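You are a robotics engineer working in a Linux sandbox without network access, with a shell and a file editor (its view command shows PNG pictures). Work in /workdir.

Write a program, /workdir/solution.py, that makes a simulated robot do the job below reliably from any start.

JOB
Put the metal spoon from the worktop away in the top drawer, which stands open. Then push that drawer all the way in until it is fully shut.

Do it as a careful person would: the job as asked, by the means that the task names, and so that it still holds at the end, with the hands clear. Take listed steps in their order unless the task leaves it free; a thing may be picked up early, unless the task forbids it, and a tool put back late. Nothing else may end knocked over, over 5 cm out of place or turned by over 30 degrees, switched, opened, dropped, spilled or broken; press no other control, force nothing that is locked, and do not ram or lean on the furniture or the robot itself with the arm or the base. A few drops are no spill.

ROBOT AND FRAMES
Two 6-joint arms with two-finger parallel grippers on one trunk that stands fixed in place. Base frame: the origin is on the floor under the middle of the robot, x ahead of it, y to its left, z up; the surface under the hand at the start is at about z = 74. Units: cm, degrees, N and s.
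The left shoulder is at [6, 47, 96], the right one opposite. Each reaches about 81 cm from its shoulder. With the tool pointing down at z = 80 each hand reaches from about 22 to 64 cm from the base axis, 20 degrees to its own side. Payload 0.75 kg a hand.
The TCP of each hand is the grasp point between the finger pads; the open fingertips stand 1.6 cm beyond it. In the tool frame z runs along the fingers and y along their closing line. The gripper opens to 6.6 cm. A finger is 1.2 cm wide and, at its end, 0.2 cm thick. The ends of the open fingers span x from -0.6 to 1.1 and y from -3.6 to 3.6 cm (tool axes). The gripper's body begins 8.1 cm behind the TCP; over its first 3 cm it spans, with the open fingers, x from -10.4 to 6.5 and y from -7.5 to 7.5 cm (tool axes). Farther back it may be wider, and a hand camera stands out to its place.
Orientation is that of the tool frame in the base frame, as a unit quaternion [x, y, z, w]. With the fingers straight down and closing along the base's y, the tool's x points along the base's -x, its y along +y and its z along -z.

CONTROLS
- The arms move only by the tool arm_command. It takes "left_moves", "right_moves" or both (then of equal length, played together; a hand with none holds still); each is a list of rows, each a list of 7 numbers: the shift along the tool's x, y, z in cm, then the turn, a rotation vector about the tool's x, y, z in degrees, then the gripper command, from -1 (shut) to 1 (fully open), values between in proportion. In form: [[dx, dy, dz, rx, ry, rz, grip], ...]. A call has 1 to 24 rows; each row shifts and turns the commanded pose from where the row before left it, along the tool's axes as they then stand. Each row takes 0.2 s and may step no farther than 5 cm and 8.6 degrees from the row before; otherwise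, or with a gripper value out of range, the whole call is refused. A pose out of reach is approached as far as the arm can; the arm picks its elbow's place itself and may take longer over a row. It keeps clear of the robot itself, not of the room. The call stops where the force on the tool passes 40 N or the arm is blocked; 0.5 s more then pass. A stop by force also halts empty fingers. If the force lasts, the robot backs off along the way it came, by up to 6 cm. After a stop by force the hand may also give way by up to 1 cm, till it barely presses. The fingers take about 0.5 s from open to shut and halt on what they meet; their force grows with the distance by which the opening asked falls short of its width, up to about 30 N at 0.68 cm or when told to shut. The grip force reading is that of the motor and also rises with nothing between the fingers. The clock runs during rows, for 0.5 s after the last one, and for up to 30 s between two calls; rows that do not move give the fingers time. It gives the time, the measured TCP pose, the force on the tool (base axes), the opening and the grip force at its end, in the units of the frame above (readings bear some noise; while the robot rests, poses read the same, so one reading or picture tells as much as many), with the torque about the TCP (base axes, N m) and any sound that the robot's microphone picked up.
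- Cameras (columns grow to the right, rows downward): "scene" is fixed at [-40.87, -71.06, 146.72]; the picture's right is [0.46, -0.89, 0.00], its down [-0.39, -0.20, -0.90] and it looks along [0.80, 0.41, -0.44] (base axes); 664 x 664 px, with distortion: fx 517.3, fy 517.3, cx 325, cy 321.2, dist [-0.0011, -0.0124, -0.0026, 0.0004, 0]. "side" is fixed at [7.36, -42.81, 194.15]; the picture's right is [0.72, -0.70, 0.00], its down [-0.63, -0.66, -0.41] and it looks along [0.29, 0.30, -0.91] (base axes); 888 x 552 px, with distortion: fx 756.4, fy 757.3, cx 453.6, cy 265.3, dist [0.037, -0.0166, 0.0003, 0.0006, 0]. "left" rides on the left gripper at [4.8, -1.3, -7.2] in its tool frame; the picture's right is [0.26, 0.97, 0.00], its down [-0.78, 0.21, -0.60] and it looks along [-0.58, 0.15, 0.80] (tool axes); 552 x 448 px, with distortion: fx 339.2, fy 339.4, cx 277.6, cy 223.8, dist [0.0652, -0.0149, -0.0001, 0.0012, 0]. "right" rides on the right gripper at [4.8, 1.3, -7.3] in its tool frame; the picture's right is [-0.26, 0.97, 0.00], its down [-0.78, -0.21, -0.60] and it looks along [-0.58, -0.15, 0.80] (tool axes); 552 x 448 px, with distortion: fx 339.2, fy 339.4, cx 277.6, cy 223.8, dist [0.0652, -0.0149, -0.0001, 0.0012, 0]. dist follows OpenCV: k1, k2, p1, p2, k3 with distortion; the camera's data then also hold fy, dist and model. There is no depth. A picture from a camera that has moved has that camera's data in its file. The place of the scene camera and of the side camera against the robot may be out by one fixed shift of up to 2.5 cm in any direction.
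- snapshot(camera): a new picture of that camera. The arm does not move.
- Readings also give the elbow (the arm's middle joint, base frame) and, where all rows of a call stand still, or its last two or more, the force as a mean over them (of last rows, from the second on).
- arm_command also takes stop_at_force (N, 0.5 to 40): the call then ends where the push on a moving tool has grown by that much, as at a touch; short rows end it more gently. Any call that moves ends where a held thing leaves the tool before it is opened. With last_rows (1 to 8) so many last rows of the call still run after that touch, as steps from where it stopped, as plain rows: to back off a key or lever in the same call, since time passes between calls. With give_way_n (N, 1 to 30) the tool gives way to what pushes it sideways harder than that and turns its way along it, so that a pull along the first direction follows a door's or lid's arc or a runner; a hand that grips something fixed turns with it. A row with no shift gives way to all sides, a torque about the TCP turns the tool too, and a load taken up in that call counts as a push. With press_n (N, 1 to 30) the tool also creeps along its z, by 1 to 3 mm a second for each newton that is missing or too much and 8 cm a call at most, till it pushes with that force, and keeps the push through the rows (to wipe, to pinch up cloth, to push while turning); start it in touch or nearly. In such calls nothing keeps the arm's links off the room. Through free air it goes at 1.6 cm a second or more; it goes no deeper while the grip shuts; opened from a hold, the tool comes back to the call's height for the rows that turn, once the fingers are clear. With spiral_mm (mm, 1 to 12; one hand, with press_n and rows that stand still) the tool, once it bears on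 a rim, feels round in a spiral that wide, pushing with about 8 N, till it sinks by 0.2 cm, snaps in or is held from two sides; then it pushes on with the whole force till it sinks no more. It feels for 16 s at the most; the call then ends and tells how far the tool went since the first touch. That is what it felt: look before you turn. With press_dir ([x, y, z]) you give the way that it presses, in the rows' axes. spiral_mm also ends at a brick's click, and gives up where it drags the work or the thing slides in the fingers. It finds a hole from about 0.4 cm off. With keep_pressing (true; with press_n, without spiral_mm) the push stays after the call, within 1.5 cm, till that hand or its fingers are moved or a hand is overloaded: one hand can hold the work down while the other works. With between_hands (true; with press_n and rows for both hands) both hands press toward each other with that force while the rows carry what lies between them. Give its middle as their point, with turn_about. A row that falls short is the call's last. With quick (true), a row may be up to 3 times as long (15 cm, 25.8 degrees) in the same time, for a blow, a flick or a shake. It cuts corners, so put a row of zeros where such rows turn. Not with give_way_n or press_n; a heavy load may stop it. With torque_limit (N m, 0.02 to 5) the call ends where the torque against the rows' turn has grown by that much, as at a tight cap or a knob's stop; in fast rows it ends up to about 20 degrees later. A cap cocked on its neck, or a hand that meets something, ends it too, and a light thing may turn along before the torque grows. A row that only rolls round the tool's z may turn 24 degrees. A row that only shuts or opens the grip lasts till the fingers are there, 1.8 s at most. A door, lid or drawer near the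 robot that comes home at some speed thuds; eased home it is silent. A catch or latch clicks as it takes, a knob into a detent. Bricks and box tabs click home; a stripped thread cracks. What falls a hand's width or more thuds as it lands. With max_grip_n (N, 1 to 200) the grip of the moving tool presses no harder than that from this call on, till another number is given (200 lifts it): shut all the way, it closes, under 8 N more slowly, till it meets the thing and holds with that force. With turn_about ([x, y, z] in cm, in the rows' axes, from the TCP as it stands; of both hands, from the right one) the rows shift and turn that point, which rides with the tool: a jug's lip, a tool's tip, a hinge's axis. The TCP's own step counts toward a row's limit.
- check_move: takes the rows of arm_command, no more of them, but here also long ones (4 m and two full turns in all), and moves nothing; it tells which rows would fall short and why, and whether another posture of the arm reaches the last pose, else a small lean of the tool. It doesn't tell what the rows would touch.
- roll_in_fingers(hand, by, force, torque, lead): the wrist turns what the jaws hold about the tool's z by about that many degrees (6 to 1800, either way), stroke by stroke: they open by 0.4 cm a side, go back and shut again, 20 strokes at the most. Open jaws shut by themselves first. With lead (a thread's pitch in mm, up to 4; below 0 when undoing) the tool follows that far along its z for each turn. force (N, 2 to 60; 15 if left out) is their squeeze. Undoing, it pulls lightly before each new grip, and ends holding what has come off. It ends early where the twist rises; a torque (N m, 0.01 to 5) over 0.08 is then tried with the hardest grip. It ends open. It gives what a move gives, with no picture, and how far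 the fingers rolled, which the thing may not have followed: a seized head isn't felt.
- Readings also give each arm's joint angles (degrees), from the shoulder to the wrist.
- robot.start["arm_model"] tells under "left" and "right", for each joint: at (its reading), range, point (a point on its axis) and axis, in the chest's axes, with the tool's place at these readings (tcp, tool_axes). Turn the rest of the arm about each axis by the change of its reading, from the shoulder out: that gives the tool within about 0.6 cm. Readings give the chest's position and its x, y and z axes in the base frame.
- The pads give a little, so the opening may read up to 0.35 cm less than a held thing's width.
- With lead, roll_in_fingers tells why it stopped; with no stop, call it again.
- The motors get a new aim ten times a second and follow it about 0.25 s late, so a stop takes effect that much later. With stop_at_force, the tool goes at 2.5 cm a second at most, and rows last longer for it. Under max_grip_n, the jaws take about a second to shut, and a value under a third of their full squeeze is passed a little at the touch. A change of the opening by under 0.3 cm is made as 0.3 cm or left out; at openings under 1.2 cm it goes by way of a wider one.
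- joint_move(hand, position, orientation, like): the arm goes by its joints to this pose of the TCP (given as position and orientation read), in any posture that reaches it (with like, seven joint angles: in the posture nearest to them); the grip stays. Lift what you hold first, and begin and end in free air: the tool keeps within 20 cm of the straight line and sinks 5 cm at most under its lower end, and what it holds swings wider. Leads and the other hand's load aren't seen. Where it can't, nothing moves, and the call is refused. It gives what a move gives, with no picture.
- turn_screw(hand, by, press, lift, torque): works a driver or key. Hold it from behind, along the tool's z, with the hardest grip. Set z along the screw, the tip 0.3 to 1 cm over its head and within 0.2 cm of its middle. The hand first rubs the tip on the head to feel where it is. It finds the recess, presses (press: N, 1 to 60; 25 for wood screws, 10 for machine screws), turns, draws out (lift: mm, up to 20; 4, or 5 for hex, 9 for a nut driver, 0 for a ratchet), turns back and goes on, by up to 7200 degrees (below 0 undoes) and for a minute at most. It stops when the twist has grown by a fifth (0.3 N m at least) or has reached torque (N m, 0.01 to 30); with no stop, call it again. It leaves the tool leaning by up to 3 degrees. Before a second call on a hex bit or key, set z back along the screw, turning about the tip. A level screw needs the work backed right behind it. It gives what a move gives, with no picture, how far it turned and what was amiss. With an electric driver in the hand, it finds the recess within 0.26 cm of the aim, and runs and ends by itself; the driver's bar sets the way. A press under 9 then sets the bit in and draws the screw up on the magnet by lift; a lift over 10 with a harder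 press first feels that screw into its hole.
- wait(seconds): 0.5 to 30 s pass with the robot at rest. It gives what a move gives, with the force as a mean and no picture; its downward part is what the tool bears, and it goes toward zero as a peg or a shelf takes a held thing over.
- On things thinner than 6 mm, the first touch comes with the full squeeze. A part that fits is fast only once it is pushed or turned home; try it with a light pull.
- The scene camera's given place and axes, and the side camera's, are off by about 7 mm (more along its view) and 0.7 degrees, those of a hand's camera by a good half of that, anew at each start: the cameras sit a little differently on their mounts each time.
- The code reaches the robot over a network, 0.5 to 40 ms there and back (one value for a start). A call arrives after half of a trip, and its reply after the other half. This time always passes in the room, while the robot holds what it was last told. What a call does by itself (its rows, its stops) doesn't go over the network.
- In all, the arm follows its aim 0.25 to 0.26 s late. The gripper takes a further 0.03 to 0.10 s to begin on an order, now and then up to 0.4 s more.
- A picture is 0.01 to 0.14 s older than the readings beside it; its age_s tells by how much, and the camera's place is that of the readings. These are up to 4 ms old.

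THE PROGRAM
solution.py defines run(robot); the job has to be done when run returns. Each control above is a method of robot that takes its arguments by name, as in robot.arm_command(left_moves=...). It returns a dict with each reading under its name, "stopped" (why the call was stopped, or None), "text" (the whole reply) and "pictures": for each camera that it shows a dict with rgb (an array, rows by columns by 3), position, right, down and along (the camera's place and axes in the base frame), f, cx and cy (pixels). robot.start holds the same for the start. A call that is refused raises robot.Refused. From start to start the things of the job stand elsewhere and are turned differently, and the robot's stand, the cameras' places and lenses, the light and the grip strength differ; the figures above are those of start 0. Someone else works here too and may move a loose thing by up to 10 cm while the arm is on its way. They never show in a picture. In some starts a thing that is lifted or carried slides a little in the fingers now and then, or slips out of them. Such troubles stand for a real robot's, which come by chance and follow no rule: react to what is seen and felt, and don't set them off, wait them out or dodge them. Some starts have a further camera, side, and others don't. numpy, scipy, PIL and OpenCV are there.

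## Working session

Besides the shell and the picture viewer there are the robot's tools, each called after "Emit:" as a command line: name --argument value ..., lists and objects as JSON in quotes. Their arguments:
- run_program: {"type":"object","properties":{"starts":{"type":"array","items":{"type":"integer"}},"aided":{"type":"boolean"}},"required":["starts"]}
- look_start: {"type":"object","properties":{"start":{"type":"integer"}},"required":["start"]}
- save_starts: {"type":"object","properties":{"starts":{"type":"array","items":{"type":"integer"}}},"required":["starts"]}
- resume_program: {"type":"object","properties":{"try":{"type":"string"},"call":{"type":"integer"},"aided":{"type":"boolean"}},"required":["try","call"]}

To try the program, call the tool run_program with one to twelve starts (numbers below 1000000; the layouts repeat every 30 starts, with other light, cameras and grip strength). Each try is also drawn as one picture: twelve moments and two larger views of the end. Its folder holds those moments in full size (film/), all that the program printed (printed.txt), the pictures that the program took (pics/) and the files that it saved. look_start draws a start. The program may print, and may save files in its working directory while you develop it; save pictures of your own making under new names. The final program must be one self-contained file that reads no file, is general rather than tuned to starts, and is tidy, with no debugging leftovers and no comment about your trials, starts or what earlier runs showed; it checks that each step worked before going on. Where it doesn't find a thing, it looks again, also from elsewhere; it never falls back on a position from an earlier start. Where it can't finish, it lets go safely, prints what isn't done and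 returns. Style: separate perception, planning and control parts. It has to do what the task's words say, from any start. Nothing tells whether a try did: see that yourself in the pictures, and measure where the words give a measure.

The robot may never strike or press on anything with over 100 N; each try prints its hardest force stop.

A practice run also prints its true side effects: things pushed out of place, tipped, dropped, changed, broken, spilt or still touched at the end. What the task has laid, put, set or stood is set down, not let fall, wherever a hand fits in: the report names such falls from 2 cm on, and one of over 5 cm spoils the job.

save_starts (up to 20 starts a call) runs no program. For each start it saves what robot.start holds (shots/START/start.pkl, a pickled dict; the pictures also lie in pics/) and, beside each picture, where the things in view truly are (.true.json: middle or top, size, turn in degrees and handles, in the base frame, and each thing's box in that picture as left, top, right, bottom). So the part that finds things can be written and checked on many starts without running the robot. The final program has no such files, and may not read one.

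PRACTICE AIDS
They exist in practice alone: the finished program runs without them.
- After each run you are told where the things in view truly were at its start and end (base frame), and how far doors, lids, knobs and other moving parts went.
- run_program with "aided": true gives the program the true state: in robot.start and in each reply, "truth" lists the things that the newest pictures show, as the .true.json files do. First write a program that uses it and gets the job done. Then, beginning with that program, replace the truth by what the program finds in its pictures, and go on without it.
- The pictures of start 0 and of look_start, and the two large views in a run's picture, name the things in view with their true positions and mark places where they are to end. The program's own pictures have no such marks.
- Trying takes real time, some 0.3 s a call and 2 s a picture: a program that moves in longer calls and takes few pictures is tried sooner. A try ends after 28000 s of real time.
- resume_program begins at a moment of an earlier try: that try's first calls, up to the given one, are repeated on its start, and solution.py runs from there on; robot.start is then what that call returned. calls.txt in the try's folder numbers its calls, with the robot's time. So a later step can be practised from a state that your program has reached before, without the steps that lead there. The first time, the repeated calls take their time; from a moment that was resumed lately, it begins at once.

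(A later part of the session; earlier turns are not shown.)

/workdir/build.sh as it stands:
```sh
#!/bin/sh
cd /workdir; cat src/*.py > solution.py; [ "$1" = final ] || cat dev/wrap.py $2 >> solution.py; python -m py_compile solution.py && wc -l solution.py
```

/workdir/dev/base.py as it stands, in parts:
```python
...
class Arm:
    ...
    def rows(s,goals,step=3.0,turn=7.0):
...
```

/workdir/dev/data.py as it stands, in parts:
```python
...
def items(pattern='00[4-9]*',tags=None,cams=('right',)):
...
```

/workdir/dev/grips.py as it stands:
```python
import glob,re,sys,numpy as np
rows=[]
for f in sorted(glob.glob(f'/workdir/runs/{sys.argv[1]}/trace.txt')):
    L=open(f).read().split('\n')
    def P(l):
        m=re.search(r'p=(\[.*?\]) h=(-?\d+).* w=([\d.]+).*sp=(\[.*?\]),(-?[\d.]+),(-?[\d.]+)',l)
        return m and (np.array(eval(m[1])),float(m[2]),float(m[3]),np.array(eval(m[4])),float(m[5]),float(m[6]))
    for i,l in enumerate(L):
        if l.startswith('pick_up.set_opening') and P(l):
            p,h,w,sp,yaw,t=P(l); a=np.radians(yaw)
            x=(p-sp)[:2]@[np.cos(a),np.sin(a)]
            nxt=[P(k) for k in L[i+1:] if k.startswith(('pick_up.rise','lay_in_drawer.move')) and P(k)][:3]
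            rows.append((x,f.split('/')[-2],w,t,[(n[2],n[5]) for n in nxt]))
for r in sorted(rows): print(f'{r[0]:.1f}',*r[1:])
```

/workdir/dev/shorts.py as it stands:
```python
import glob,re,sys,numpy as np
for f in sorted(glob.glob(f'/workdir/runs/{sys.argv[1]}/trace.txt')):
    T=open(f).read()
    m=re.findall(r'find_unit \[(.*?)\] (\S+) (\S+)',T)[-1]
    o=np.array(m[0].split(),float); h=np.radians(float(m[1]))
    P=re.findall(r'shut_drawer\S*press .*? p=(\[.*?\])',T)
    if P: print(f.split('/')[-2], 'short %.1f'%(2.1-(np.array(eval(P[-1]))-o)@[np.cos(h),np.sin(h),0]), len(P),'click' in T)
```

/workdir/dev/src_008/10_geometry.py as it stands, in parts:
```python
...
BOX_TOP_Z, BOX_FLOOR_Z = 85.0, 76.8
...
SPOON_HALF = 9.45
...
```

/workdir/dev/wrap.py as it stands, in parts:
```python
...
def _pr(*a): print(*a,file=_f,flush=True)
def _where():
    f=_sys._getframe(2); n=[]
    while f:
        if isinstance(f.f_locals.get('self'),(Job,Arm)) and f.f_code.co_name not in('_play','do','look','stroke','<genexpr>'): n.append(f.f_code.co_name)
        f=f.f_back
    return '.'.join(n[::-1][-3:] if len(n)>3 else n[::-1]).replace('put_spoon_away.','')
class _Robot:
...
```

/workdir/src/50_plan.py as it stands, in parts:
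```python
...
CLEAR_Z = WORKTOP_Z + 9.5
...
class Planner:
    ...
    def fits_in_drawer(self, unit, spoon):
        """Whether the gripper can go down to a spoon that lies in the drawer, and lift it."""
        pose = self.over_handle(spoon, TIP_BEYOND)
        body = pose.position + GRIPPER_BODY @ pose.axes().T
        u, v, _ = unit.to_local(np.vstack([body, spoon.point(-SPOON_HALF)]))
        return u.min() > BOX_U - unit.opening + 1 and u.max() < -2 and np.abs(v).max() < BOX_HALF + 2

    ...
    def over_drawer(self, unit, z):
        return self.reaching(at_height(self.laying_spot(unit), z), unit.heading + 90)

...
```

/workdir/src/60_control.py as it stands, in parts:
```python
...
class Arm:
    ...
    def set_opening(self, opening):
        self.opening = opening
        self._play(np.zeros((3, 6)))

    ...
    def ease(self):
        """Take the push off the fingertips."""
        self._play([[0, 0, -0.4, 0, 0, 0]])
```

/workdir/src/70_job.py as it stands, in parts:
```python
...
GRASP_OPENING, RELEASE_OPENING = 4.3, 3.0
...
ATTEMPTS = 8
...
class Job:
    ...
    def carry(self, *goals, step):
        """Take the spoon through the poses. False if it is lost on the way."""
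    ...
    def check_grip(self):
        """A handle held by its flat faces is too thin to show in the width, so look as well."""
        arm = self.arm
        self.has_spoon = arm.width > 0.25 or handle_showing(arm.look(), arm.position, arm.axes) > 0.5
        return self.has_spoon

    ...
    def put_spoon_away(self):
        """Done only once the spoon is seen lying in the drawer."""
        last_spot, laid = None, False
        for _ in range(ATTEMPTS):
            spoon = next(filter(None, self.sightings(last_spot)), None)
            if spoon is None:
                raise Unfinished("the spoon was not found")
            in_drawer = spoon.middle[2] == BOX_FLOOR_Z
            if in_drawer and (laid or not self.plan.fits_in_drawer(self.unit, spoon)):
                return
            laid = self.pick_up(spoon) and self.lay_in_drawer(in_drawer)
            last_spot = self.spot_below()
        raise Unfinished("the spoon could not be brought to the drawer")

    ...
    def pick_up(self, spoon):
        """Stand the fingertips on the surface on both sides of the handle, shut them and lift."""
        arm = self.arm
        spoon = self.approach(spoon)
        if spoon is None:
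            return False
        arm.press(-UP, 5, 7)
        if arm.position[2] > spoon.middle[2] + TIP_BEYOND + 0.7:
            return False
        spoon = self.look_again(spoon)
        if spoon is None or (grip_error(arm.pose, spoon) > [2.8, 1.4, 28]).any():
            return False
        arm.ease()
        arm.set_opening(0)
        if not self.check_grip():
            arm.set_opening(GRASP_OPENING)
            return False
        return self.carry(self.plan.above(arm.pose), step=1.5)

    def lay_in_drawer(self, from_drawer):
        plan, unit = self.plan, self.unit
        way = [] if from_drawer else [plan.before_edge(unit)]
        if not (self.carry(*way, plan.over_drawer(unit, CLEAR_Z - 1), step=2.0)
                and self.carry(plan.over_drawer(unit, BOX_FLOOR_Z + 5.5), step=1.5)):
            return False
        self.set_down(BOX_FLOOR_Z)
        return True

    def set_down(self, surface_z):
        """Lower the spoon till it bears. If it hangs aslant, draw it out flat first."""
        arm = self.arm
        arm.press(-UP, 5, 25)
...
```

```bash
cd /workdir && python dev/grips.py '009*'; python dev/shorts.py '009*' | tr '\n' ';'; for s in 76 74 88 89; do echo; echo == $s; grep -v 'shut_drawer' runs/009_start$s/trace.txt | cut -c1-190; done
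```

```text
-1.3 009_start85 0.74 0.0 []
-0.7 009_start80 0.68 2.0 []
-0.4 009_start82 0.57 12.0 []
-0.1 009_start79 0.5 9.0 []
-0.0 009_start77 0.54 16.0 []
-0.0 009_start88 0.48 7.0 []
0.4 009_start86 0.46 6.0 []
0.5 009_start89 0.43 14.0 []
0.5 009_start74 0.48 2.0 []
0.9 009_start73 0.44 0.0 []
1.0 009_start76 0.36 14.0 []
1.4 009_start75 0.33 2.0 []
009_start73 short -0.4 10 True;009_start74 short -0.2 10 True;009_start75 short 0.9 7 True;009_start76 short -0.3 10 True;009_start77 short 0.3 8 True;009_start79 short 0.3 8 True;009_start80 short 0.1 8 True;009_start82 short -0.0 9 True;009_start85 short 0.1 8 True;009_start86 short 0.1 9 True;009_start88 short 0.1 9 True;009_start89 short -0.4 10 True;
== 76
locate_unit.move             t=2.6 p=[24.08, 29.14, 111.93] h=-45 ln=1 F=[ 8. -9.  7.] w=6.6 q7=-0 dr=32.0 sp=[54.8, -38.5, 91.9],-114.0,0 
locate_unit.travel.move      t=4.6 p=[29.68, -22.97, 119.06] h=45 ln=1 F=[-12. -11. -16.] w=6.6 q7=0 dr=32.0 sp=[54.8, -38.5, 91.9],-114.0,0 
    [4] find_unit [ 62.53 -12.     0.  ] -44.8 32.0 support=2334 ratio=0.81
    [5] find_spoon [ 58.06 -35.95  91.  ] -109 score=0.49
approach.travel.move         t=12.1 p=[58.48, -28.02, 109.56] h=-95 ln=23 F=[-14.  -5.  -6.] w=6.6 q7=116 dr=32.0 sp=[54.8, -38.5, 91.9],-114.0,0 
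approach.travel.move         t=13.1 p=[60.91, -28.35, 108.65] h=-105 ln=25 F=[-26.  -7. -11.] w=6.6 q7=127 dr=32.0 sp=[54.8, -38.5, 91.9],-114.0,0 
    [6] find_spoon [ 55.69 -39.73  91.  ] -112 score=0.70
pick_up.approach.move        t=15.8 p=[57.5, -35.64, 101.46] h=-112 ln=3 F=[4. 1. 4.] w=6.6 q7=125 dr=32.0 sp=[54.8, -38.5, 91.9],-114.0,0 
    [7] find_spoon [ 55.22 -39.76  91.  ] -111 score=0.70
pick_up.approach.move        t=18.0 p=[54.96, -39.74, 94.65] h=-112 ln=3 F=[26.  5.  2.] w=4.3 q7=120 dr=32.0 sp=[57.8, -29.1, 91.9],-114.0,2 
    [8] find_spoon None
travel.rise.move             t=20.1 p=[54.8, -39.97, 100.04] h=-112 ln=0 F=[ -4.  -0. -10.] w=4.3 q7=120 dr=32.0 sp=[57.8, -29.1, 91.9],-114.0,2 
look_at.travel.move          t=24.3 p=[42.36, -41.68, 118.42] h=8 ln=1 F=[ -2.  -1. -10.] w=6.6 q7=0 dr=32.0 sp=[57.8, -29.1, 91.9],-114.0,2 
    [9] find_spoon None
    [10] find_spoon None
    [11] find_spoon [ 58.58 -28.49  91.  ] -112 score=0.54
approach.travel.move         t=31.3 p=[61.08, -21.06, 110.37] h=-106 ln=35 F=[-20. -10.  -9.] w=6.6 q7=137 dr=32.0 sp=[57.8, -29.1, 91.9],-114.0,2 
    [12] find_spoon [ 58.54 -30.21  91.  ] -112 score=0.70
pick_up.approach.move        t=34.1 p=[60.46, -26.24, 101.44] h=-111 ln=16 F=[-3.  0.  1.] w=6.6 q7=133 dr=32.0 sp=[57.8, -29.1, 91.9],-114.0,2 
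    [13] find_spoon [ 58.19 -30.39  91.  ] -112 score=0.74
pick_up.approach.move        t=36.3 p=[58.19, -30.15, 96.6] h=-112 ln=2 F=[8. 3. 6.] w=4.3 q7=130 dr=32.0 sp=[57.8, -29.1, 91.9],-114.0,2 
    [14] find_spoon [ 57.89 -30.11  91.  ] -111 score=0.73
pick_up.press                t=39.0 p=[58.11, -30.32, 94.12] h=-112 ln=2 F=[9. 3. 6.] w=4.3 q7=129 dr=32.0 sp=[57.8, -29.1, 91.9],-114.0,2 
pick_up.press                t=41.1 p=[58.16, -30.33, 92.62] h=-112 ln=2 F=[18.  5. 17.] w=4.33 q7=129 dr=32.0 sp=[57.8, -29.1, 91.9],-114.0,2 
pick_up.press                t=43.2 p=[58.15, -30.34, 92.63] h=-112 ln=3 F=[ 4.  2. 13.] w=4.35 q7=129 dr=32.0 sp=[57.8, -29.1, 91.9],-114.0,2 
    [15] find_spoon [ 57.73 -30.26  91.  ] -111 score=0.64
pick_up.ease                 t=44.6 p=[58.11, -30.32, 92.64] h=-112 ln=3 F=[-13.  -4.   2.] w=4.29 q7=129 dr=32.0 sp=[57.8, -29.1, 91.9],-114.0,2 
pick_up.set_opening          t=46.0 p=[57.88, -30.2, 92.61] h=-112 ln=2 F=[-16.  -4.   2.] w=0.36 q7=129 dr=32.0 sp=[58.2, -29.3, 91.9],-115.0,14 
pick_up.carry.move           t=47.9 p=[58.05, -30.37, 97.69] h=-112 ln=3 F=[ 5.  1. -5.] w=0.36 q7=129 dr=32.0 sp=[58.3, -29.5, 97.0],-116.0,13 
lay_in_drawer.carry.move     t=53.3 p=[57.73, -26.94, 100.71] h=45 ln=8 F=[17.  7.  2.] w=0.6 q7=-24 dr=32.0 sp=[57.1, -27.5, 100.2],39.0,71 
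lay_in_drawer.carry.move     t=56.0 p=[47.36, -8.5, 101.34] h=46 ln=13 F=[-20. -20. -11.] w=0.54 q7=-2 dr=32.0 sp=[46.9, -9.2, 100.9],42.0,66 
lay_in_drawer.carry.move     t=59.3 p=[48.03, -7.93, 84.48] h=45 ln=2 F=[-15. -15.  15.] w=0.55 q7=-2 dr=32.0 sp=[47.1, -8.8, 85.4],47.0,69 
lay_in_drawer.set_down.press t=61.4 p=[48.04, -7.96, 84.34] h=45 ln=2 F=[-15. -15.   9.] w=0.51 q7=-2 dr=32.0 sp=[47.2, -8.9, 85.4],48.0,68 
lay_in_drawer.set_down.press t=63.5 p=[48.05, -7.95, 84.34] h=45 ln=2 F=[-14. -12.  10.] w=0.51 q7=-2 dr=32.0 sp=[47.2, -8.9, 85.4],48.0,68 
lay_in_drawer.set_down       t=65.6 p=[46.06, -9.81, 79.91] h=45 ln=1 F=[19. 19. -4.] w=0.49 q7=-2 dr=32.0 sp=[44.6, -11.2, 79.1],43.0,13 
lay_in_drawer.set_down.press t=67.8 p=[46.51, -9.41, 79.44] h=45 ln=1 F=[5. 5. 7.] w=0.49 q7=-2 dr=32.0 sp=[45.1, -10.7, 78.5],43.0,8 
lay_in_drawer.set_down.press t=69.9 p=[46.54, -9.34, 78.6] h=45 ln=1 F=[-0.  0. 10.] w=0.38 q7=-2 dr=32.0 sp=[45.1, -10.6, 77.6],42.0,3 
lay_in_drawer.set_down.press t=72.0 p=[46.55, -9.33, 78.6] h=45 ln=1 F=[ 2.  2. 12.] w=0.38 q7=-2 dr=32.0 sp=[45.2, -10.6, 77.6],42.0,3 
lay_in_drawer.set_down.ease  t=72.7 p=[46.55, -9.32, 78.6] h=45 ln=1 F=[-1. -1.  8.] w=0.38 q7=-2 dr=32.0 sp=[45.2, -10.6, 77.6],42.0,3 
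lay_in_drawer.set_down.set_opening t=74.1 p=[46.45, -9.39, 78.28] h=45 ln=1 F=[-0.  0.  4.] w=2.97 q7=-2 dr=32.0 sp=[45.2, -10.6, 77.6],42.0,0 
travel.rise.move             t=77.6 p=[46.45, -9.59, 97.67] h=45 ln=5 F=[-2. -2. -9.] w=2.97 q7=-2 dr=32.0 sp=[45.2, -10.6, 77.6],42.0,0 
look_at.travel.move          t=79.1 p=[37.94, -17.28, 104.98] h=43 ln=2 F=[14. 14.  6.] w=6.57 q7=-0 dr=32.0 sp=[45.2, -10.6, 77.6],42.0,0 
    [16] find_spoon [45.03 -9.62 76.8 ] 43 score=0.59

== 74
locate_unit.move             t=2.0 p=[23.63, 29.76, 111.99] h=-44 ln=1 F=[-6.  7. -7.] w=6.6 q7=0 dr=32.0 sp=[42.2, -37.3, 91.9],52.0,0 
locate_unit.travel.move      t=4.0 p=[29.87, -23.13, 119.13] h=44 ln=1 F=[ -8. -10. -14.] w=6.6 q7=1 dr=32.0 sp=[42.2, -37.3, 91.9],52.0,0 
    [4] find_unit [ 58.82 -15.32   0.  ] -44.9 32.0 support=1306 ratio=0.87
    [5] find_spoon None
    [6] find_spoon None
look_at.travel.move          t=9.3 p=[31.13, -53.9, 117.96] h=-15 ln=1 F=[-9.  3. -9.] w=6.6 q7=-0 dr=32.0 sp=[42.2, -37.3, 91.9],52.0,0 
    [7] find_spoon None
look_at.travel.move          t=11.2 p=[32.72, -45.09, 118.04] h=4 ln=0 F=[-10.  -1.  -9.] w=6.6 q7=0 dr=32.0 sp=[42.2, -37.3, 91.9],52.0,0 
    [8] find_spoon None
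look_at.travel.move          t=13.5 p=[35.87, -61.88, 117.78] h=-26 ln=0 F=[-11.   5. -13.] w=6.6 q7=-0 dr=32.0 sp=[42.2, -37.3, 91.9],52.0,0 
    [9] find_spoon None
look_at.travel.move          t=16.2 p=[41.75, -36.85, 118.19] h=16 ln=0 F=[-14.  -6. -14.] w=6.6 q7=0 dr=32.0 sp=[42.2, -37.3, 91.9],52.0,0 
    [10] find_spoon [ 42.6  -37.15  91.  ] 54 score=0.74
approach.travel.move         t=18.5 p=[38.23, -43.3, 108.46] h=54 ln=1 F=[13.  3.  8.] w=6.6 q7=-48 dr=32.0 sp=[42.2, -37.3, 91.9],52.0,0 
    [11] find_spoon [ 42.5  -36.84  91.  ] 54 score=0.68
pick_up.approach.move        t=20.8 p=[39.9, -40.47, 101.91] h=54 ln=2 F=[ 1. -1.  6.] w=6.6 q7=-43 dr=32.0 sp=[42.2, -37.3, 91.9],52.0,0 
    [12] find_spoon [ 42.29 -36.82  91.  ] 53 score=0.71
pick_up.approach.move        t=23.0 p=[42.04, -36.95, 96.16] h=53 ln=1 F=[-10.  -4.  -0.] w=4.3 q7=-38 dr=32.0 sp=[42.2, -37.3, 91.9],52.0,0 
    [13] find_spoon [ 42.47 -36.7   91.  ] 53 score=0.61
pick_up.press                t=25.7 p=[42.39, -36.76, 94.49] h=53 ln=0 F=[ 2. -0.  6.] w=4.3 q7=-37 dr=32.0 sp=[42.2, -37.3, 91.9],52.0,0 
pick_up.press                t=27.8 p=[42.43, -36.75, 92.62] h=53 ln=0 F=[ 4. -0. 13.] w=4.28 q7=-37 dr=32.0 sp=[42.2, -37.3, 91.9],52.0,0 
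pick_up.press                t=29.9 p=[42.43, -36.75, 92.62] h=53 ln=0 F=[ 2. -0. 10.] w=4.28 q7=-37 dr=32.0 sp=[42.2, -37.3, 91.9],52.0,0 
    [14] find_spoon [ 42.57 -36.65  91.  ] 54 score=0.63
pick_up.ease                 t=31.3 p=[42.42, -36.75, 92.63] h=53 ln=0 F=[-3. -2.  3.] w=4.28 q7=-37 dr=32.0 sp=[42.2, -37.3, 91.9],52.0,0 
pick_up.set_opening          t=32.6 p=[42.33, -36.76, 92.64] h=53 ln=0 F=[-8. -3.  0.] w=0.48 q7=-37 dr=32.0 sp=[42.1, -37.2, 91.9],51.0,2 
pick_up.carry.move           t=34.4 p=[42.27, -36.75, 99.17] h=54 ln=2 F=[ 1.  1. -9.] w=0.46 q7=-38 dr=32.0 sp=[42.0, -37.1, 98.4],52.0,2 
lay_in_drawer.carry.move     t=38.5 p=[44.11, -11.71, 100.88] h=45 ln=2 F=[-17. -17.  -9.] w=0.46 q7=-2 dr=32.0 sp=[43.9, -12.3, 100.2],43.0,4 
lay_in_drawer.carry.move     t=41.6 p=[43.88, -11.45, 82.73] h=45 ln=1 F=[2. 1. 5.] w=0.46 q7=-2 dr=32.0 sp=[43.7, -12.1, 82.0],43.0,4 
lay_in_drawer.set_down.press t=43.7 p=[43.89, -11.47, 80.34] h=45 ln=1 F=[3. 2. 6.] w=0.46 q7=-2 dr=32.0 sp=[43.7, -12.0, 79.6],43.0,4 
lay_in_drawer.set_down.press t=45.8 p=[43.97, -11.36, 78.34] h=45 ln=1 F=[-0. -1. 11.] w=0.46 q7=-2 dr=32.0 sp=[43.8, -12.0, 77.6],43.0,4 
lay_in_drawer.set_down.press t=47.9 p=[43.98, -11.34, 78.33] h=45 ln=1 F=[ 2.  1. 11.] w=0.46 q7=-2 dr=32.0 sp=[43.8, -11.9, 77.6],43.0,4 
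lay_in_drawer.set_down.ease  t=48.6 p=[43.97, -11.33, 78.34] h=45 ln=1 F=[-0. -0.  5.] w=0.46 q7=-2 dr=32.0 sp=[43.8, -11.9, 77.6],43.0,5 
lay_in_drawer.set_down.set_opening t=50.4 p=[43.97, -11.32, 78.35] h=45 ln=1 F=[-2. -2.  1.] w=2.96 q7=-2 dr=32.0 sp=[43.8, -12.0, 77.6],43.0,0 
travel.rise.move             t=53.9 p=[43.94, -11.22, 99.54] h=45 ln=2 F=[-11. -10.  -7.] w=2.96 q7=-2 dr=32.0 sp=[43.8, -12.0, 77.6],43.0,0 
look_at.travel.move          t=55.4 p=[35.25, -19.45, 103.38] h=44 ln=1 F=[11. 11.  4.] w=6.56 q7=-0 dr=32.0 sp=[43.8, -12.0, 77.6],43.0,0 
    [15] find_spoon [ 43.8  -11.19  76.8 ] 43 score=0.66

== 88
locate_unit.move             t=2.4 p=[23.72, 29.03, 111.95] h=-45 ln=0 F=[ 6. -8.  6.] w=6.6 q7=0 dr=32.0 sp=[54.0, -35.2, 91.9],121.0,0 
locate_unit.travel.move      t=6.8 p=[29.94, -23.02, 118.44] h=45 ln=2 F=[-11. -12. -17.] w=6.6 q7=0 dr=32.0 sp=[54.0, -35.2, 91.9],121.0,0 
    [4] find_unit [ 62.02 -12.46   0.  ] -45.4 32.0 support=1896 ratio=0.80
    [5] find_spoon [ 53.62 -35.09  91.  ] 121 score=0.60
approach.travel.move         t=12.3 p=[57.65, -41.42, 108.55] h=121 ln=12 F=[-28.  -2. -15.] w=6.6 q7=-115 dr=32.0 sp=[54.0, -35.2, 91.9],121.0,0 
    [6] find_spoon [ 54.36 -36.61  91.  ] 120 score=0.69
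pick_up.approach.move        t=14.7 p=[56.71, -40.23, 101.62] h=120 ln=1 F=[5. 0. 6.] w=6.6 q7=-112 dr=32.0 sp=[54.0, -35.2, 91.9],121.0,0 
    [7] find_spoon [ 54.37 -36.58  91.  ] 120 score=0.69
pick_up.approach.move        t=17.1 p=[54.28, -36.68, 94.35] h=120 ln=3 F=[27.  5.  3.] w=4.3 q7=-108 dr=32.0 sp=[54.1, -43.3, 91.9],131.0,17 
    [8] find_spoon None
travel.rise.move             t=19.4 p=[54.07, -36.69, 100.22] h=120 ln=0 F=[-2.  1. -9.] w=4.3 q7=-108 dr=32.0 sp=[54.1, -43.3, 91.9],131.0,17 
look_at.travel.move          t=23.1 p=[42.03, -39.31, 118.33] h=12 ln=0 F=[ -0.  -1. -11.] w=6.6 q7=-0 dr=32.0 sp=[54.1, -43.3, 91.9],131.0,17 
    [9] find_spoon [ 54.07 -44.69  91.  ] 127 score=0.69
approach.travel.move         t=28.1 p=[58.17, -51.05, 110.61] h=126 ln=16 F=[-27.   3. -14.] w=6.6 q7=-131 dr=32.0 sp=[54.1, -43.3, 91.9],131.0,17 
    [10] find_spoon [ 53.77 -44.23  91.  ] 129 score=0.74
pick_up.approach.move        t=30.6 p=[56.93, -47.54, 101.54] h=130 ln=2 F=[ 0. -1.  4.] w=6.6 q7=-130 dr=32.0 sp=[54.1, -43.3, 91.9],131.0,17 
    [11] find_spoon [ 53.63 -43.84  91.  ] 131 score=0.68
pick_up.approach.move        t=33.1 p=[53.48, -43.84, 94.6] h=132 ln=3 F=[26.  1.  2.] w=4.3 q7=-128 dr=32.0 sp=[54.1, -43.3, 91.9],131.0,17 
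    [12] find_spoon [ 53.88 -43.51  91.  ] 133 score=0.62
pick_up.press                t=36.2 p=[53.55, -43.78, 93.13] h=131 ln=2 F=[15.  1.  4.] w=4.3 q7=-128 dr=32.0 sp=[54.1, -43.3, 91.9],131.0,17 
pick_up.press                t=38.3 p=[53.63, -43.78, 92.64] h=131 ln=1 F=[ 8.  0. 11.] w=4.32 q7=-127 dr=32.0 sp=[54.1, -43.3, 91.9],131.0,17 
pick_up.press                t=40.5 p=[53.62, -43.78, 92.64] h=131 ln=1 F=[ 8.  1. 12.] w=4.32 q7=-127 dr=32.0 sp=[54.1, -43.3, 91.9],131.0,17 
    [13] find_spoon [ 53.61 -43.02  91.  ] 134 score=0.54
pick_up.ease                 t=42.1 p=[53.6, -43.78, 92.65] h=131 ln=1 F=[-2.  0.  1.] w=4.27 q7=-127 dr=32.0 sp=[54.1, -43.3, 91.9],131.0,17 
pick_up.set_opening          t=43.8 p=[53.57, -43.73, 92.65] h=131 ln=1 F=[-3. -1.  0.] w=0.48 q7=-127 dr=32.0 sp=[53.6, -43.7, 91.9],129.0,7 
pick_up.carry.move           t=45.6 p=[53.49, -43.63, 98.35] h=131 ln=3 F=[-1.  1. -9.] w=0.48 q7=-127 dr=32.0 sp=[53.5, -43.6, 97.6],130.0,6 
lay_in_drawer.carry.move     t=50.9 p=[47.81, -10.53, 101.49] h=45 ln=11 F=[-22. -20. -12.] w=0.48 q7=-3 dr=32.0 sp=[47.9, -10.7, 100.8],43.0,9 
lay_in_drawer.carry.move     t=51.6 p=[46.89, -8.96, 101.3] h=45 ln=11 F=[-17. -16.  -7.] w=0.48 q7=-1 dr=32.0 sp=[47.0, -9.1, 100.6],44.0,9 
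lay_in_drawer.carry.move     t=54.8 p=[47.1, -8.37, 82.4] h=45 ln=0 F=[-22. -19.   1.] w=0.48 q7=-2 dr=32.0 sp=[47.1, -8.6, 81.8],43.0,5 
lay_in_drawer.set_down.press t=56.9 p=[47.48, -8.06, 80.34] h=45 ln=1 F=[-1.  0.  5.] w=0.48 q7=-2 dr=32.0 sp=[47.5, -8.3, 79.7],43.0,5 
lay_in_drawer.set_down.press t=59.1 p=[47.6, -7.95, 78.36] h=45 ln=1 F=[3. 4. 7.] w=0.48 q7=-2 dr=32.0 sp=[47.7, -8.2, 77.7],43.0,4 
lay_in_drawer.set_down.press t=61.2 p=[47.63, -7.91, 78.27] h=45 ln=1 F=[ 1.  1. 10.] w=0.48 q7=-2 dr=32.0 sp=[47.7, -8.2, 77.7],43.0,4 
lay_in_drawer.set_down.ease  t=62.0 p=[47.62, -7.92, 78.27] h=45 ln=1 F=[-2. -1.  6.] w=0.48 q7=-2 dr=32.0 sp=[47.7, -8.2, 77.7],43.0,4 
lay_in_drawer.set_down.set_opening t=63.3 p=[47.13, -7.43, 78.36] h=45 ln=1 F=[-5. -0.  6.] w=2.93 q7=-2 dr=31.68 sp=[47.8, -8.2, 77.6],42.0,14 
travel.rise.move             t=66.8 p=[47.42, -8.01, 97.18] h=45 ln=10 F=[ -1.  -2. -10.] w=2.98 q7=-1 dr=31.68 sp=[47.8, -8.2, 77.6],42.0,14 
look_at.travel.move          t=68.4 p=[37.85, -16.15, 104.78] h=44 ln=2 F=[16. 16.  6.] w=6.58 q7=0 dr=31.68 sp=[47.8, -8.2, 77.6],42.0,14 
    [14] find_spoon [48.99 -9.27 76.8 ] 42 score=0.73

== 89
locate_unit.move             t=2.0 p=[23.7, 29.45, 112.28] h=-44 ln=1 F=[ 2. -1.  7.] w=6.61 q7=0 dr=32.0 sp=[47.0, -47.7, 91.9],6.0,0 
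locate_unit.travel.move      t=4.0 p=[29.93, -23.23, 119.14] h=44 ln=0 F=[ -8. -10. -13.] w=6.61 q7=0 dr=32.0 sp=[47.0, -47.7, 91.9],6.0,0 
    [4] find_unit [ 61.52 -18.91   0.  ] -44.9 32.0 support=1938 ratio=0.85
    [5] find_spoon [ 49.13 -44.35  91.  ] 5 score=0.54
approach.travel.move         t=8.2 p=[41.46, -44.55, 109.43] h=6 ln=0 F=[-2. -1.  3.] w=6.61 q7=-2 dr=32.0 sp=[47.0, -47.7, 91.9],6.0,0 
    [6] find_spoon [ 47.58 -48.72  91.  ] 4 score=0.76
pick_up.approach.move        t=10.7 p=[43.51, -49.21, 100.94] h=4 ln=0 F=[0. 0. 5.] w=6.61 q7=-8 dr=32.0 sp=[47.0, -47.7, 91.9],6.0,0 
    [7] find_spoon [ 47.6  -47.86  91.  ] 5 score=0.81
pick_up.approach.move        t=13.1 p=[47.27, -47.96, 96.02] h=4 ln=1 F=[-13.  -0.  -2.] w=4.29 q7=-6 dr=32.0 sp=[51.4, -42.2, 91.9],4.0,17 
    [8] find_spoon None
travel.rise.move             t=14.7 p=[47.46, -47.94, 99.0] h=4 ln=2 F=[ 2.  0. -8.] w=4.29 q7=-6 dr=32.0 sp=[51.4, -42.2, 91.9],4.0,17 
look_at.travel.move          t=17.0 p=[34.99, -47.58, 118.29] h=-1 ln=1 F=[ 1.  1. -7.] w=6.61 q7=-0 dr=32.0 sp=[51.4, -42.2, 91.9],4.0,17 
    [9] find_spoon [ 52.13 -43.17  91.  ] 2 score=0.77
approach.travel.move         t=19.3 p=[43.8, -43.8, 109.87] h=2 ln=1 F=[-13.  -2.  -6.] w=6.61 q7=3 dr=32.0 sp=[51.4, -42.2, 91.9],4.0,17 
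    [10] find_spoon [ 52.43 -42.55  91.  ] 3 score=0.79
pick_up.approach.move        t=21.9 p=[48.64, -42.73, 101.3] h=3 ln=0 F=[2. 0. 6.] w=6.61 q7=2 dr=32.0 sp=[51.4, -42.2, 91.9],4.0,17 
    [11] find_spoon [ 51.7  -42.13  91.  ] 4 score=0.81
pick_up.approach.move        t=24.0 p=[51.37, -42.28, 96.14] h=4 ln=1 F=[-15.  -2.  -2.] w=4.29 q7=2 dr=32.0 sp=[51.4, -42.2, 91.9],4.0,17 
    [12] find_spoon [ 51.91 -41.83  91.  ] 4 score=0.78
pick_up.press                t=26.7 p=[51.76, -42.19, 94.06] h=4 ln=0 F=[ 2. -1.  6.] w=4.29 q7=2 dr=32.0 sp=[51.4, -42.2, 91.9],4.0,17 
pick_up.press                t=28.8 p=[51.85, -42.18, 92.61] h=4 ln=1 F=[ 2. -1. 14.] w=4.29 q7=2 dr=32.0 sp=[51.4, -42.2, 91.9],4.0,17 
pick_up.press                t=30.9 p=[51.84, -42.18, 92.62] h=4 ln=1 F=[ 1.  0. 11.] w=4.29 q7=2 dr=32.0 sp=[51.4, -42.2, 91.9],4.0,17 
    [13] find_spoon [ 51.92 -41.71  91.  ] 5 score=0.63
pick_up.ease                 t=32.5 p=[51.82, -42.18, 92.63] h=4 ln=0 F=[-6. -1.  3.] w=4.29 q7=2 dr=32.0 sp=[51.4, -42.2, 91.9],4.0,17 
pick_up.set_opening          t=33.9 p=[51.76, -42.28, 92.61] h=4 ln=0 F=[ 3. -1.  6.] w=0.43 q7=2 dr=32.0 sp=[51.3, -42.3, 92.0],5.0,14 
pick_up.carry.move           t=35.6 p=[51.67, -42.09, 98.24] h=4 ln=3 F=[ 1. -0. -8.] w=0.43 q7=2 dr=32.0 sp=[51.2, -42.1, 97.7],5.0,15 
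lay_in_drawer.carry.move     t=39.7 p=[46.51, -15.36, 100.71] h=45 ln=1 F=[-12. -10.  -8.] w=0.43 q7=-7 dr=32.0 sp=[46.2, -16.0, 100.1],47.0,13 
lay_in_drawer.carry.move     t=42.9 p=[46.88, -14.83, 83.31] h=45 ln=1 F=[2. 2. 4.] w=0.43 q7=-7 dr=32.0 sp=[46.7, -15.5, 82.7],46.0,14 
lay_in_drawer.set_down.press t=45.0 p=[46.94, -14.81, 80.81] h=45 ln=1 F=[2. 2. 5.] w=0.43 q7=-7 dr=32.0 sp=[46.7, -15.5, 80.2],46.0,14 
lay_in_drawer.set_down.press t=47.1 p=[46.95, -14.83, 78.4] h=45 ln=1 F=[3. 2. 5.] w=0.43 q7=-7 dr=32.0 sp=[46.7, -15.5, 77.8],46.0,14 
lay_in_drawer.set_down.press t=49.2 p=[46.96, -14.8, 78.26] h=45 ln=1 F=[-2. -3.  9.] w=0.43 q7=-7 dr=32.0 sp=[46.7, -15.5, 77.7],46.0,14 
lay_in_drawer.set_down.press t=51.4 p=[46.96, -14.8, 78.26] h=45 ln=1 F=[-3. -2. 10.] w=0.43 q7=-7 dr=32.0 sp=[46.7, -15.5, 77.7],46.0,14 
lay_in_drawer.set_down.ease  t=52.1 p=[46.96, -14.8, 78.27] h=45 ln=1 F=[6. 5. 6.] w=0.43 q7=-7 dr=32.0 sp=[46.7, -15.5, 77.7],46.0,14 
lay_in_drawer.set_down.set_opening t=54.3 p=[46.85, -14.74, 78.33] h=45 ln=1 F=[-1.  0.  1.] w=3.02 q7=-6 dr=31.61 sp=[46.9, -15.6, 77.6],46.0,4 
travel.rise.move             t=57.8 p=[46.75, -14.89, 98.88] h=45 ln=2 F=[-6. -4. -7.] w=3.02 q7=-7 dr=31.61 sp=[46.9, -15.6, 77.6],46.0,4 
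look_at.travel.move          t=59.3 p=[37.83, -22.15, 103.86] h=39 ln=0 F=[12. 11.  5.] w=6.61 q7=-1 dr=31.61 sp=[46.9, -15.6, 77.6],46.0,4 
    [14] find_spoon [ 47.76 -15.88  76.8 ] 44 score=0.60
```

```bash
cd /workdir && python - <<'E'
def sub(f,a,b):
    s=open(f).read(); assert s.count(a)==1,(f,a,s.count(a)); open(f,'w').write(s.replace(a,b))
f='src/70_job.py'
sub(f,'''        if not (self.carry(*way, plan.over_drawer(unit, CLEAR_Z - 1), step=2.0)
                and self.carry(plan.over_drawer(unit, BOX_FLOOR_Z + 5.5), step=1.5)):
            return False
        self.set_down(BOX_FLOOR_Z)
        return True

    def set_down(self, surface_z):
        """Lower the spoon till it bears. If it hangs aslant, draw it out flat first."""
''','''        return (self.carry(*way, plan.over_drawer(unit, CLEAR_Z - 1), step=2.0)
                and self.carry(plan.over_drawer(unit, BOX_FLOOR_Z + SPOON_HALF + 1), step=1.5)
                and self.set_down(BOX_FLOOR_Z))

    def set_down(self, surface_z):
        """Lower the spoon till it bears, draw it out flat if it hangs aslant, and let go.

        False if it left the fingers before that.
        """
''')
sub(f,'''        arm.ease()
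        arm.set_opening(RELEASE_OPENING)
        self.has_spoon = False
''','''        held = self.check_grip()
        arm.ease()
        arm.set_opening(RELEASE_OPENING)
        self.has_spoon = False
        return held
''')
sub(f,'''        """Done only once the spoon is seen lying in the drawer."""
        last_spot, laid = None, False
        for _ in range(ATTEMPTS):
''','''        """Done once the spoon is seen in the drawer. One that fell in is laid again."""
        last_spot, laid = None, False
        for attempts_left in reversed(range(ATTEMPTS)):
''')
sub(f,'''            if in_drawer and (laid or not self.plan.fits_in_drawer(self.unit, spoon)):
''','''            can_retake = attempts_left and self.plan.fits_in_drawer(self.unit, spoon)
            if in_drawer and (laid or not can_retake):
''')
E
cat > dev/x_slip.py <<'E'

# ---- dev experiment: no side camera, one forced drop
_init=_Robot.__init__; _cmd=_Robot.arm_command
def _i(s,r):
    _init(s,r); s.start['pictures']={k:v for k,v in s.start['pictures'].items() if k!='side'}
    rng=np.random.default_rng(int(s.start['pictures']['scene']['rgb'].sum())); s.at=rng.uniform(0,1); s.done=False; s.way=None
def _c(s,**kw):
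    if not s.done and 'lay_in_drawer.carry' in _where():
        p=np.array(s.last['right_position']); rows=kw['right_moves']
        f=_sys._getframe(2); n=len(f.f_locals['path'])-1
        if s.way is None: s.way=max(1,int(n*(s.at**0.6)*1.15))
        if s.way<=len(rows):
            s.done=True; k=s.way
            _pr('FORCED DROP')
            l=_cmd(s,right_moves=rows[:k]+[[0]*6+[-0.4]]*2+[[0]*6+[-1]]*3); l['stopped']='forced'; return l
        s.way-=len(rows)
    return _cmd(s,**kw)
_Robot.__init__=_i; _Robot.arm_command=_c
E
./build.sh "" dev/x_slip.py
```

```text
990 solution.py
```

Emit:
run_program --starts '[90,91,92,93,94,95,96,97,98,99]' --aided true

```text
start 90: the program ran to its end; ended at 42 s after 29 calls; force stops 0; side effects: none; picture: runs/010_start90/film.png
truly, at the start (base frame, cm): spoon middle [49.6, -40.2, 91.9], turned 140.0 degrees; top sink unit drawer inside top [58.4, -15.3, 76.8], turned -135.0 degrees; top sink unit drawer middle [53.7, -10.6, 78.7], slid to 32.0 (shut 0.0, open 47.5)
truly, at the end (base frame, cm): spoon middle [50.1, -39.6, 91.9], turned 143.0 degrees; top sink unit drawer inside top [58.4, -15.3, 76.8], turned -135.0 degrees; top sink unit drawer middle [53.7, -10.6, 78.7], slid to 32.0 (shut 0.0, open 47.5); tub of dish soap paste middle [63.5, -55.3, 92.7], turned -135.0 degrees; oven glove middle [78.7, -24.8, 92.4], turned -130.0 degrees; dish brush middle [89.1, -53.7, 93.0], turned -131.0 degrees
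truly, parts that move: top sink unit drawer slides from 0 (shut) to 475 (open) mm: 320 at the start, 320 to 320 on the way, 320 at the end
Not done: put the spoon in the top drawer and shut the top drawer (the rows must be a list of 1 to 24 entries).

start 91: the program ran to its end; ended at 115 s after 58 calls; force stops 0; side effects: spoon was dropped, not set down; picture: runs/010_start91/film.png
truly, at the start (base frame, cm): spoon middle [48.6, -36.1, 91.9], turned -168.0 degrees; top sink unit drawer inside top [61.9, -11.8, 76.8], turned -135.0 degrees; top sink unit drawer middle [57.2, -7.1, 78.7], slid to 32.0 (shut 0.0, open 47.5)
truly, at the end (base frame, cm): spoon middle [74.2, -29.2, 77.7], turned 45.0 degrees; top sink unit drawer middle [79.9, -29.7, 78.7], slid to -0.0 (shut 0.0, open 47.5)
truly, parts that move: top sink unit drawer slides from 0 (shut) to 475 (open) mm: 320 at the start, -0 to 320 on the way, -0 at the end; second sink unit drawer slides from 0 (shut) to 475 (open) mm: 0 at the start, 0 to 0 on the way, 0 at the end; third sink unit drawer slides from 0 (shut) to 475 (open) mm: 0 at the start, 0 to 0 on the way, 0 at the end
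The spoon lies in the top drawer, and the drawer is shut.

start 92: the program ran to its end; ended at 144 s after 82 calls; force stops 0; side effects: none; picture: runs/010_start92/film.png
truly, at the start (base frame, cm): spoon middle [41.0, -49.2, 91.9], turned 123.0 degrees; top sink unit drawer inside top [58.4, -15.3, 76.8], turned -135.0 degrees; top sink unit drawer middle [53.7, -10.6, 78.7], slid to 32.0 (shut 0.0, open 47.5); tub of dish soap paste middle [64.3, -48.7, 92.7], turned -135.0 degrees
truly, at the end (base frame, cm): spoon middle [66.4, -35.3, 77.7], turned 43.0 degrees; top sink unit drawer middle [76.3, -33.3, 78.7], slid to -0.0 (shut 0.0, open 47.5)
truly, parts that move: top sink unit drawer slides from 0 (shut) to 475 (open) mm: 320 at the start, 0 to 320 on the way, -0 at the end; tap spout turns from 0 (shut) to 60 (open) degrees: 0 at the start, 0 to 0 on the way, 0 at the end; second sink unit drawer slides from 0 (shut) to 475 (open) mm: 0 at the start, 0 to 0 on the way, 0 at the end; third sink unit drawer slides from 0 (shut) to 475 (open) mm: 0 at the start, 0 to 0 on the way, 0 at the end
The spoon lies in the top drawer, and the drawer is shut.

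start 93: the program ran to its end; ended at 164 s after 92 calls; force stops 0; side effects: none; picture: runs/010_start93/film.png
truly, at the start (base frame, cm): spoon middle [52.2, -36.3, 91.9], turned -133.0 degrees; top sink unit drawer inside top [58.4, -15.3, 76.8], turned -135.0 degrees; top sink unit drawer middle [53.7, -10.6, 78.7], slid to 32.0 (shut 0.0, open 47.5); tub of dish soap paste middle [64.6, -49.0, 92.7], turned -135.0 degrees
truly, at the end (base frame, cm): spoon middle [66.1, -35.5, 77.7], turned 54.0 degrees; top sink unit drawer middle [76.3, -33.3, 78.7], slid to -0.0 (shut 0.0, open 47.5)
truly, parts that move: top sink unit drawer slides from 0 (shut) to 475 (open) mm: 320 at the start, -0 to 320 on the way, -0 at the end; second sink unit drawer slides from 0 (shut) to 475 (open) mm: 0 at the start, 0 to 0 on the way, 0 at the end; tap spout turns from 0 (shut) to 60 (open) degrees: 0 at the start, 0 to 0 on the way, 0 at the end; third sink unit drawer slides from 0 (shut) to 475 (open) mm: 0 at the start, 0 to 0 on the way, 0 at the end
The spoon lies in the top drawer, and the drawer is shut.

start 94: the program ran to its end; ended at 71 s after 44 calls; force stops 0; side effects: none; picture: runs/010_start94/film.png
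truly, at the start (base frame, cm): spoon middle [42.7, -46.5, 91.9], turned 10.0 degrees; top sink unit drawer inside top [58.4, -15.3, 76.8], turned -135.0 degrees; top sink unit drawer middle [53.7, -10.6, 78.7], slid to 32.0 (shut 0.0, open 47.5)
truly, at the end (base frame, cm): spoon middle [41.2, -47.7, 91.9], turned -9.0 degrees; top sink unit drawer inside top [58.4, -15.3, 76.8], turned -135.0 degrees; top sink unit drawer middle [53.7, -10.6, 78.7], slid to 32.0 (shut 0.0, open 47.5); tub of dish soap paste middle [62.7, -47.2, 92.7], turned -135.0 degrees; oven glove middle [78.7, -24.8, 92.4], turned -130.0 degrees
truly, parts that move: top sink unit drawer slides from 0 (shut) to 475 (open) mm: 320 at the start, 320 to 320 on the way, 320 at the end
Not done: put the spoon in the top drawer and shut the top drawer (the rows must be a list of 1 to 24 entries).

start 95: the program ran to its end; ended at 159 s after 98 calls; force stops 0; side effects: none; picture: runs/010_start95/film.png
truly, at the start (base frame, cm): spoon middle [48.7, -48.6, 91.9], turned 6.0 degrees; top sink unit drawer inside top [58.4, -15.3, 76.8], turned -135.0 degrees; top sink unit drawer middle [53.7, -10.6, 78.7], slid to 32.0 (shut 0.0, open 47.5)
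truly, at the end (base frame, cm): spoon middle [64.7, -35.4, 77.7], turned 9.0 degrees; top sink unit drawer middle [76.3, -33.3, 78.7], slid to -0.0 (shut 0.0, open 47.5)
truly, parts that move: top sink unit drawer slides from 0 (shut) to 475 (open) mm: 320 at the start, -0 to 320 on the way, -0 at the end; second sink unit drawer slides from 0 (shut) to 475 (open) mm: 0 at the start, 0 to 0 on the way, 0 at the end; third sink unit drawer slides from 0 (shut) to 475 (open) mm: 0 at the start, 0 to 0 on the way, 0 at the end
The spoon lies in the top drawer, and the drawer is shut.

start 96: the program ran to its end; ended at 101 s after 54 calls; force stops 0; side effects: spoon tipped; spoon was dropped, not set down; picture: runs/010_start96/film.png
truly, at the start (base frame, cm): spoon middle [49.6, -40.4, 91.9], turned -100.0 degrees; top sink unit drawer inside top [58.4, -15.3, 76.8], turned -135.0 degrees; top sink unit drawer middle [53.7, -10.6, 78.7], slid to 32.0 (shut 0.0, open 47.5); tub of dish soap paste middle [62.6, -56.1, 92.7], turned -135.0 degrees
truly, at the end (base frame, cm): spoon middle [67.3, -47.7, 81.1], turned 56.0 degrees; top sink unit drawer middle [76.3, -33.3, 78.7], slid to -0.0 (shut 0.0, open 47.5)
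truly, parts that move: top sink unit drawer slides from 0 (shut) to 475 (open) mm: 320 at the start, -0 to 321.5 on the way, -0 at the end; second sink unit drawer slides from 0 (shut) to 475 (open) mm: 0 at the start, 0 to 0 on the way, 0 at the end; third sink unit drawer slides from 0 (shut) to 475 (open) mm: 0 at the start, 0 to 0 on the way, 0 at the end
The spoon lies in the top drawer, and the drawer is shut.

start 97: the program ran to its end; ended at 153 s after 88 calls; force stops 0; side effects: none; picture: runs/010_start97/film.png
truly, at the start (base frame, cm): spoon middle [45.7, -46.0, 91.9], turned 140.0 degrees; top sink unit drawer inside top [58.4, -15.3, 76.8], turned -135.0 degrees; top sink unit drawer middle [53.7, -10.6, 78.7], slid to 32.0 (shut 0.0, open 47.5)
truly, at the end (base frame, cm): spoon middle [68.1, -34.1, 77.7], turned 39.0 degrees; top sink unit drawer middle [76.3, -33.3, 78.7], slid to -0.0 (shut 0.0, open 47.5)
truly, parts that move: top sink unit drawer slides from 0 (shut) to 475 (open) mm: 320 at the start, 0 to 320 on the way, -0 at the end; tap spout turns from 0 (shut) to 60 (open) degrees: 0 at the start, 0 to 0 on the way, 0 at the end; second sink unit drawer slides from 0 (shut) to 475 (open) mm: 0 at the start, 0 to 0 on the way, 0 at the end; third sink unit drawer slides from 0 (shut) to 475 (open) mm: 0 at the start, 0 to 0 on the way, 0 at the end
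The spoon lies in the top drawer, and the drawer is shut.

start 98: the program ran to its end; ended at 163 s after 96 calls; force stops 0; side effects: none; picture: runs/010_start98/film.png
truly, at the start (base frame, cm): spoon middle [49.8, -38.6, 91.9], turned 137.0 degrees; top sink unit drawer inside top [58.4, -15.3, 76.8], turned -135.0 degrees; top sink unit drawer middle [53.7, -10.6, 78.7], slid to 32.0 (shut 0.0, open 47.5); tub of dish soap paste middle [65.0, -53.8, 92.7], turned -135.0 degrees; oven glove middle [78.7, -24.8, 92.4], turned -130.0 degrees
truly, at the end (base frame, cm): spoon middle [66.6, -34.2, 77.7], turned 47.0 degrees; top sink unit drawer middle [76.3, -33.3, 78.7], slid to -0.0 (shut 0.0, open 47.5)
truly, parts that move: top sink unit drawer slides from 0 (shut) to 475 (open) mm: 320 at the start, -0 to 320 on the way, -0 at the end; tap spout turns from 0 (shut) to 60 (open) degrees: 0 at the start, 0 to 0 on the way, 0 at the end; second sink unit drawer slides from 0 (shut) to 475 (open) mm: 0 at the start, 0 to 0 on the way, 0 at the end; third sink unit drawer slides from 0 (shut) to 475 (open) mm: 0 at the start, 0 to 0 on the way, 0 at the end
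The spoon lies in the top drawer, and the drawer is shut.

start 99: the program ran to its end; ended at 171 s after 95 calls; force stops 0; side effects: none; picture: runs/010_start99/film.png
truly, at the start (base frame, cm): spoon middle [58.1, -33.5, 91.9], turned 96.0 degrees; top sink unit drawer inside top [61.9, -11.8, 76.8], turned -135.0 degrees; top sink unit drawer middle [57.2, -7.1, 78.7], slid to 32.0 (shut 0.0, open 47.5); tap spout middle [47.9, -93.5, 118.2], turned to 0.0 degrees (shut 0.0, open 60.0)
truly, at the end (base frame, cm): spoon middle [70.2, -33.5, 77.7], turned 25.0 degrees; top sink unit drawer middle [79.9, -29.7, 78.7], slid to -0.0 (shut 0.0, open 47.5)
truly, parts that move: top sink unit drawer slides from 0 (shut) to 475 (open) mm: 320 at the start, -0 to 321.9 on the way, -0 at the end; tap spout turns from 0 (shut) to 60 (open) degrees: 0 at the start, 0 to 0 on the way, 0 at the end; second sink unit drawer slides from 0 (shut) to 475 (open) mm: 0 at the start, 0 to 0 on the way, 0 at the end; third sink unit drawer slides from 0 (shut) to 475 (open) mm: 0 at the start, 0 to 0 on the way, 0 at the end
The spoon lies in the top drawer, and the drawer is shut.
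```

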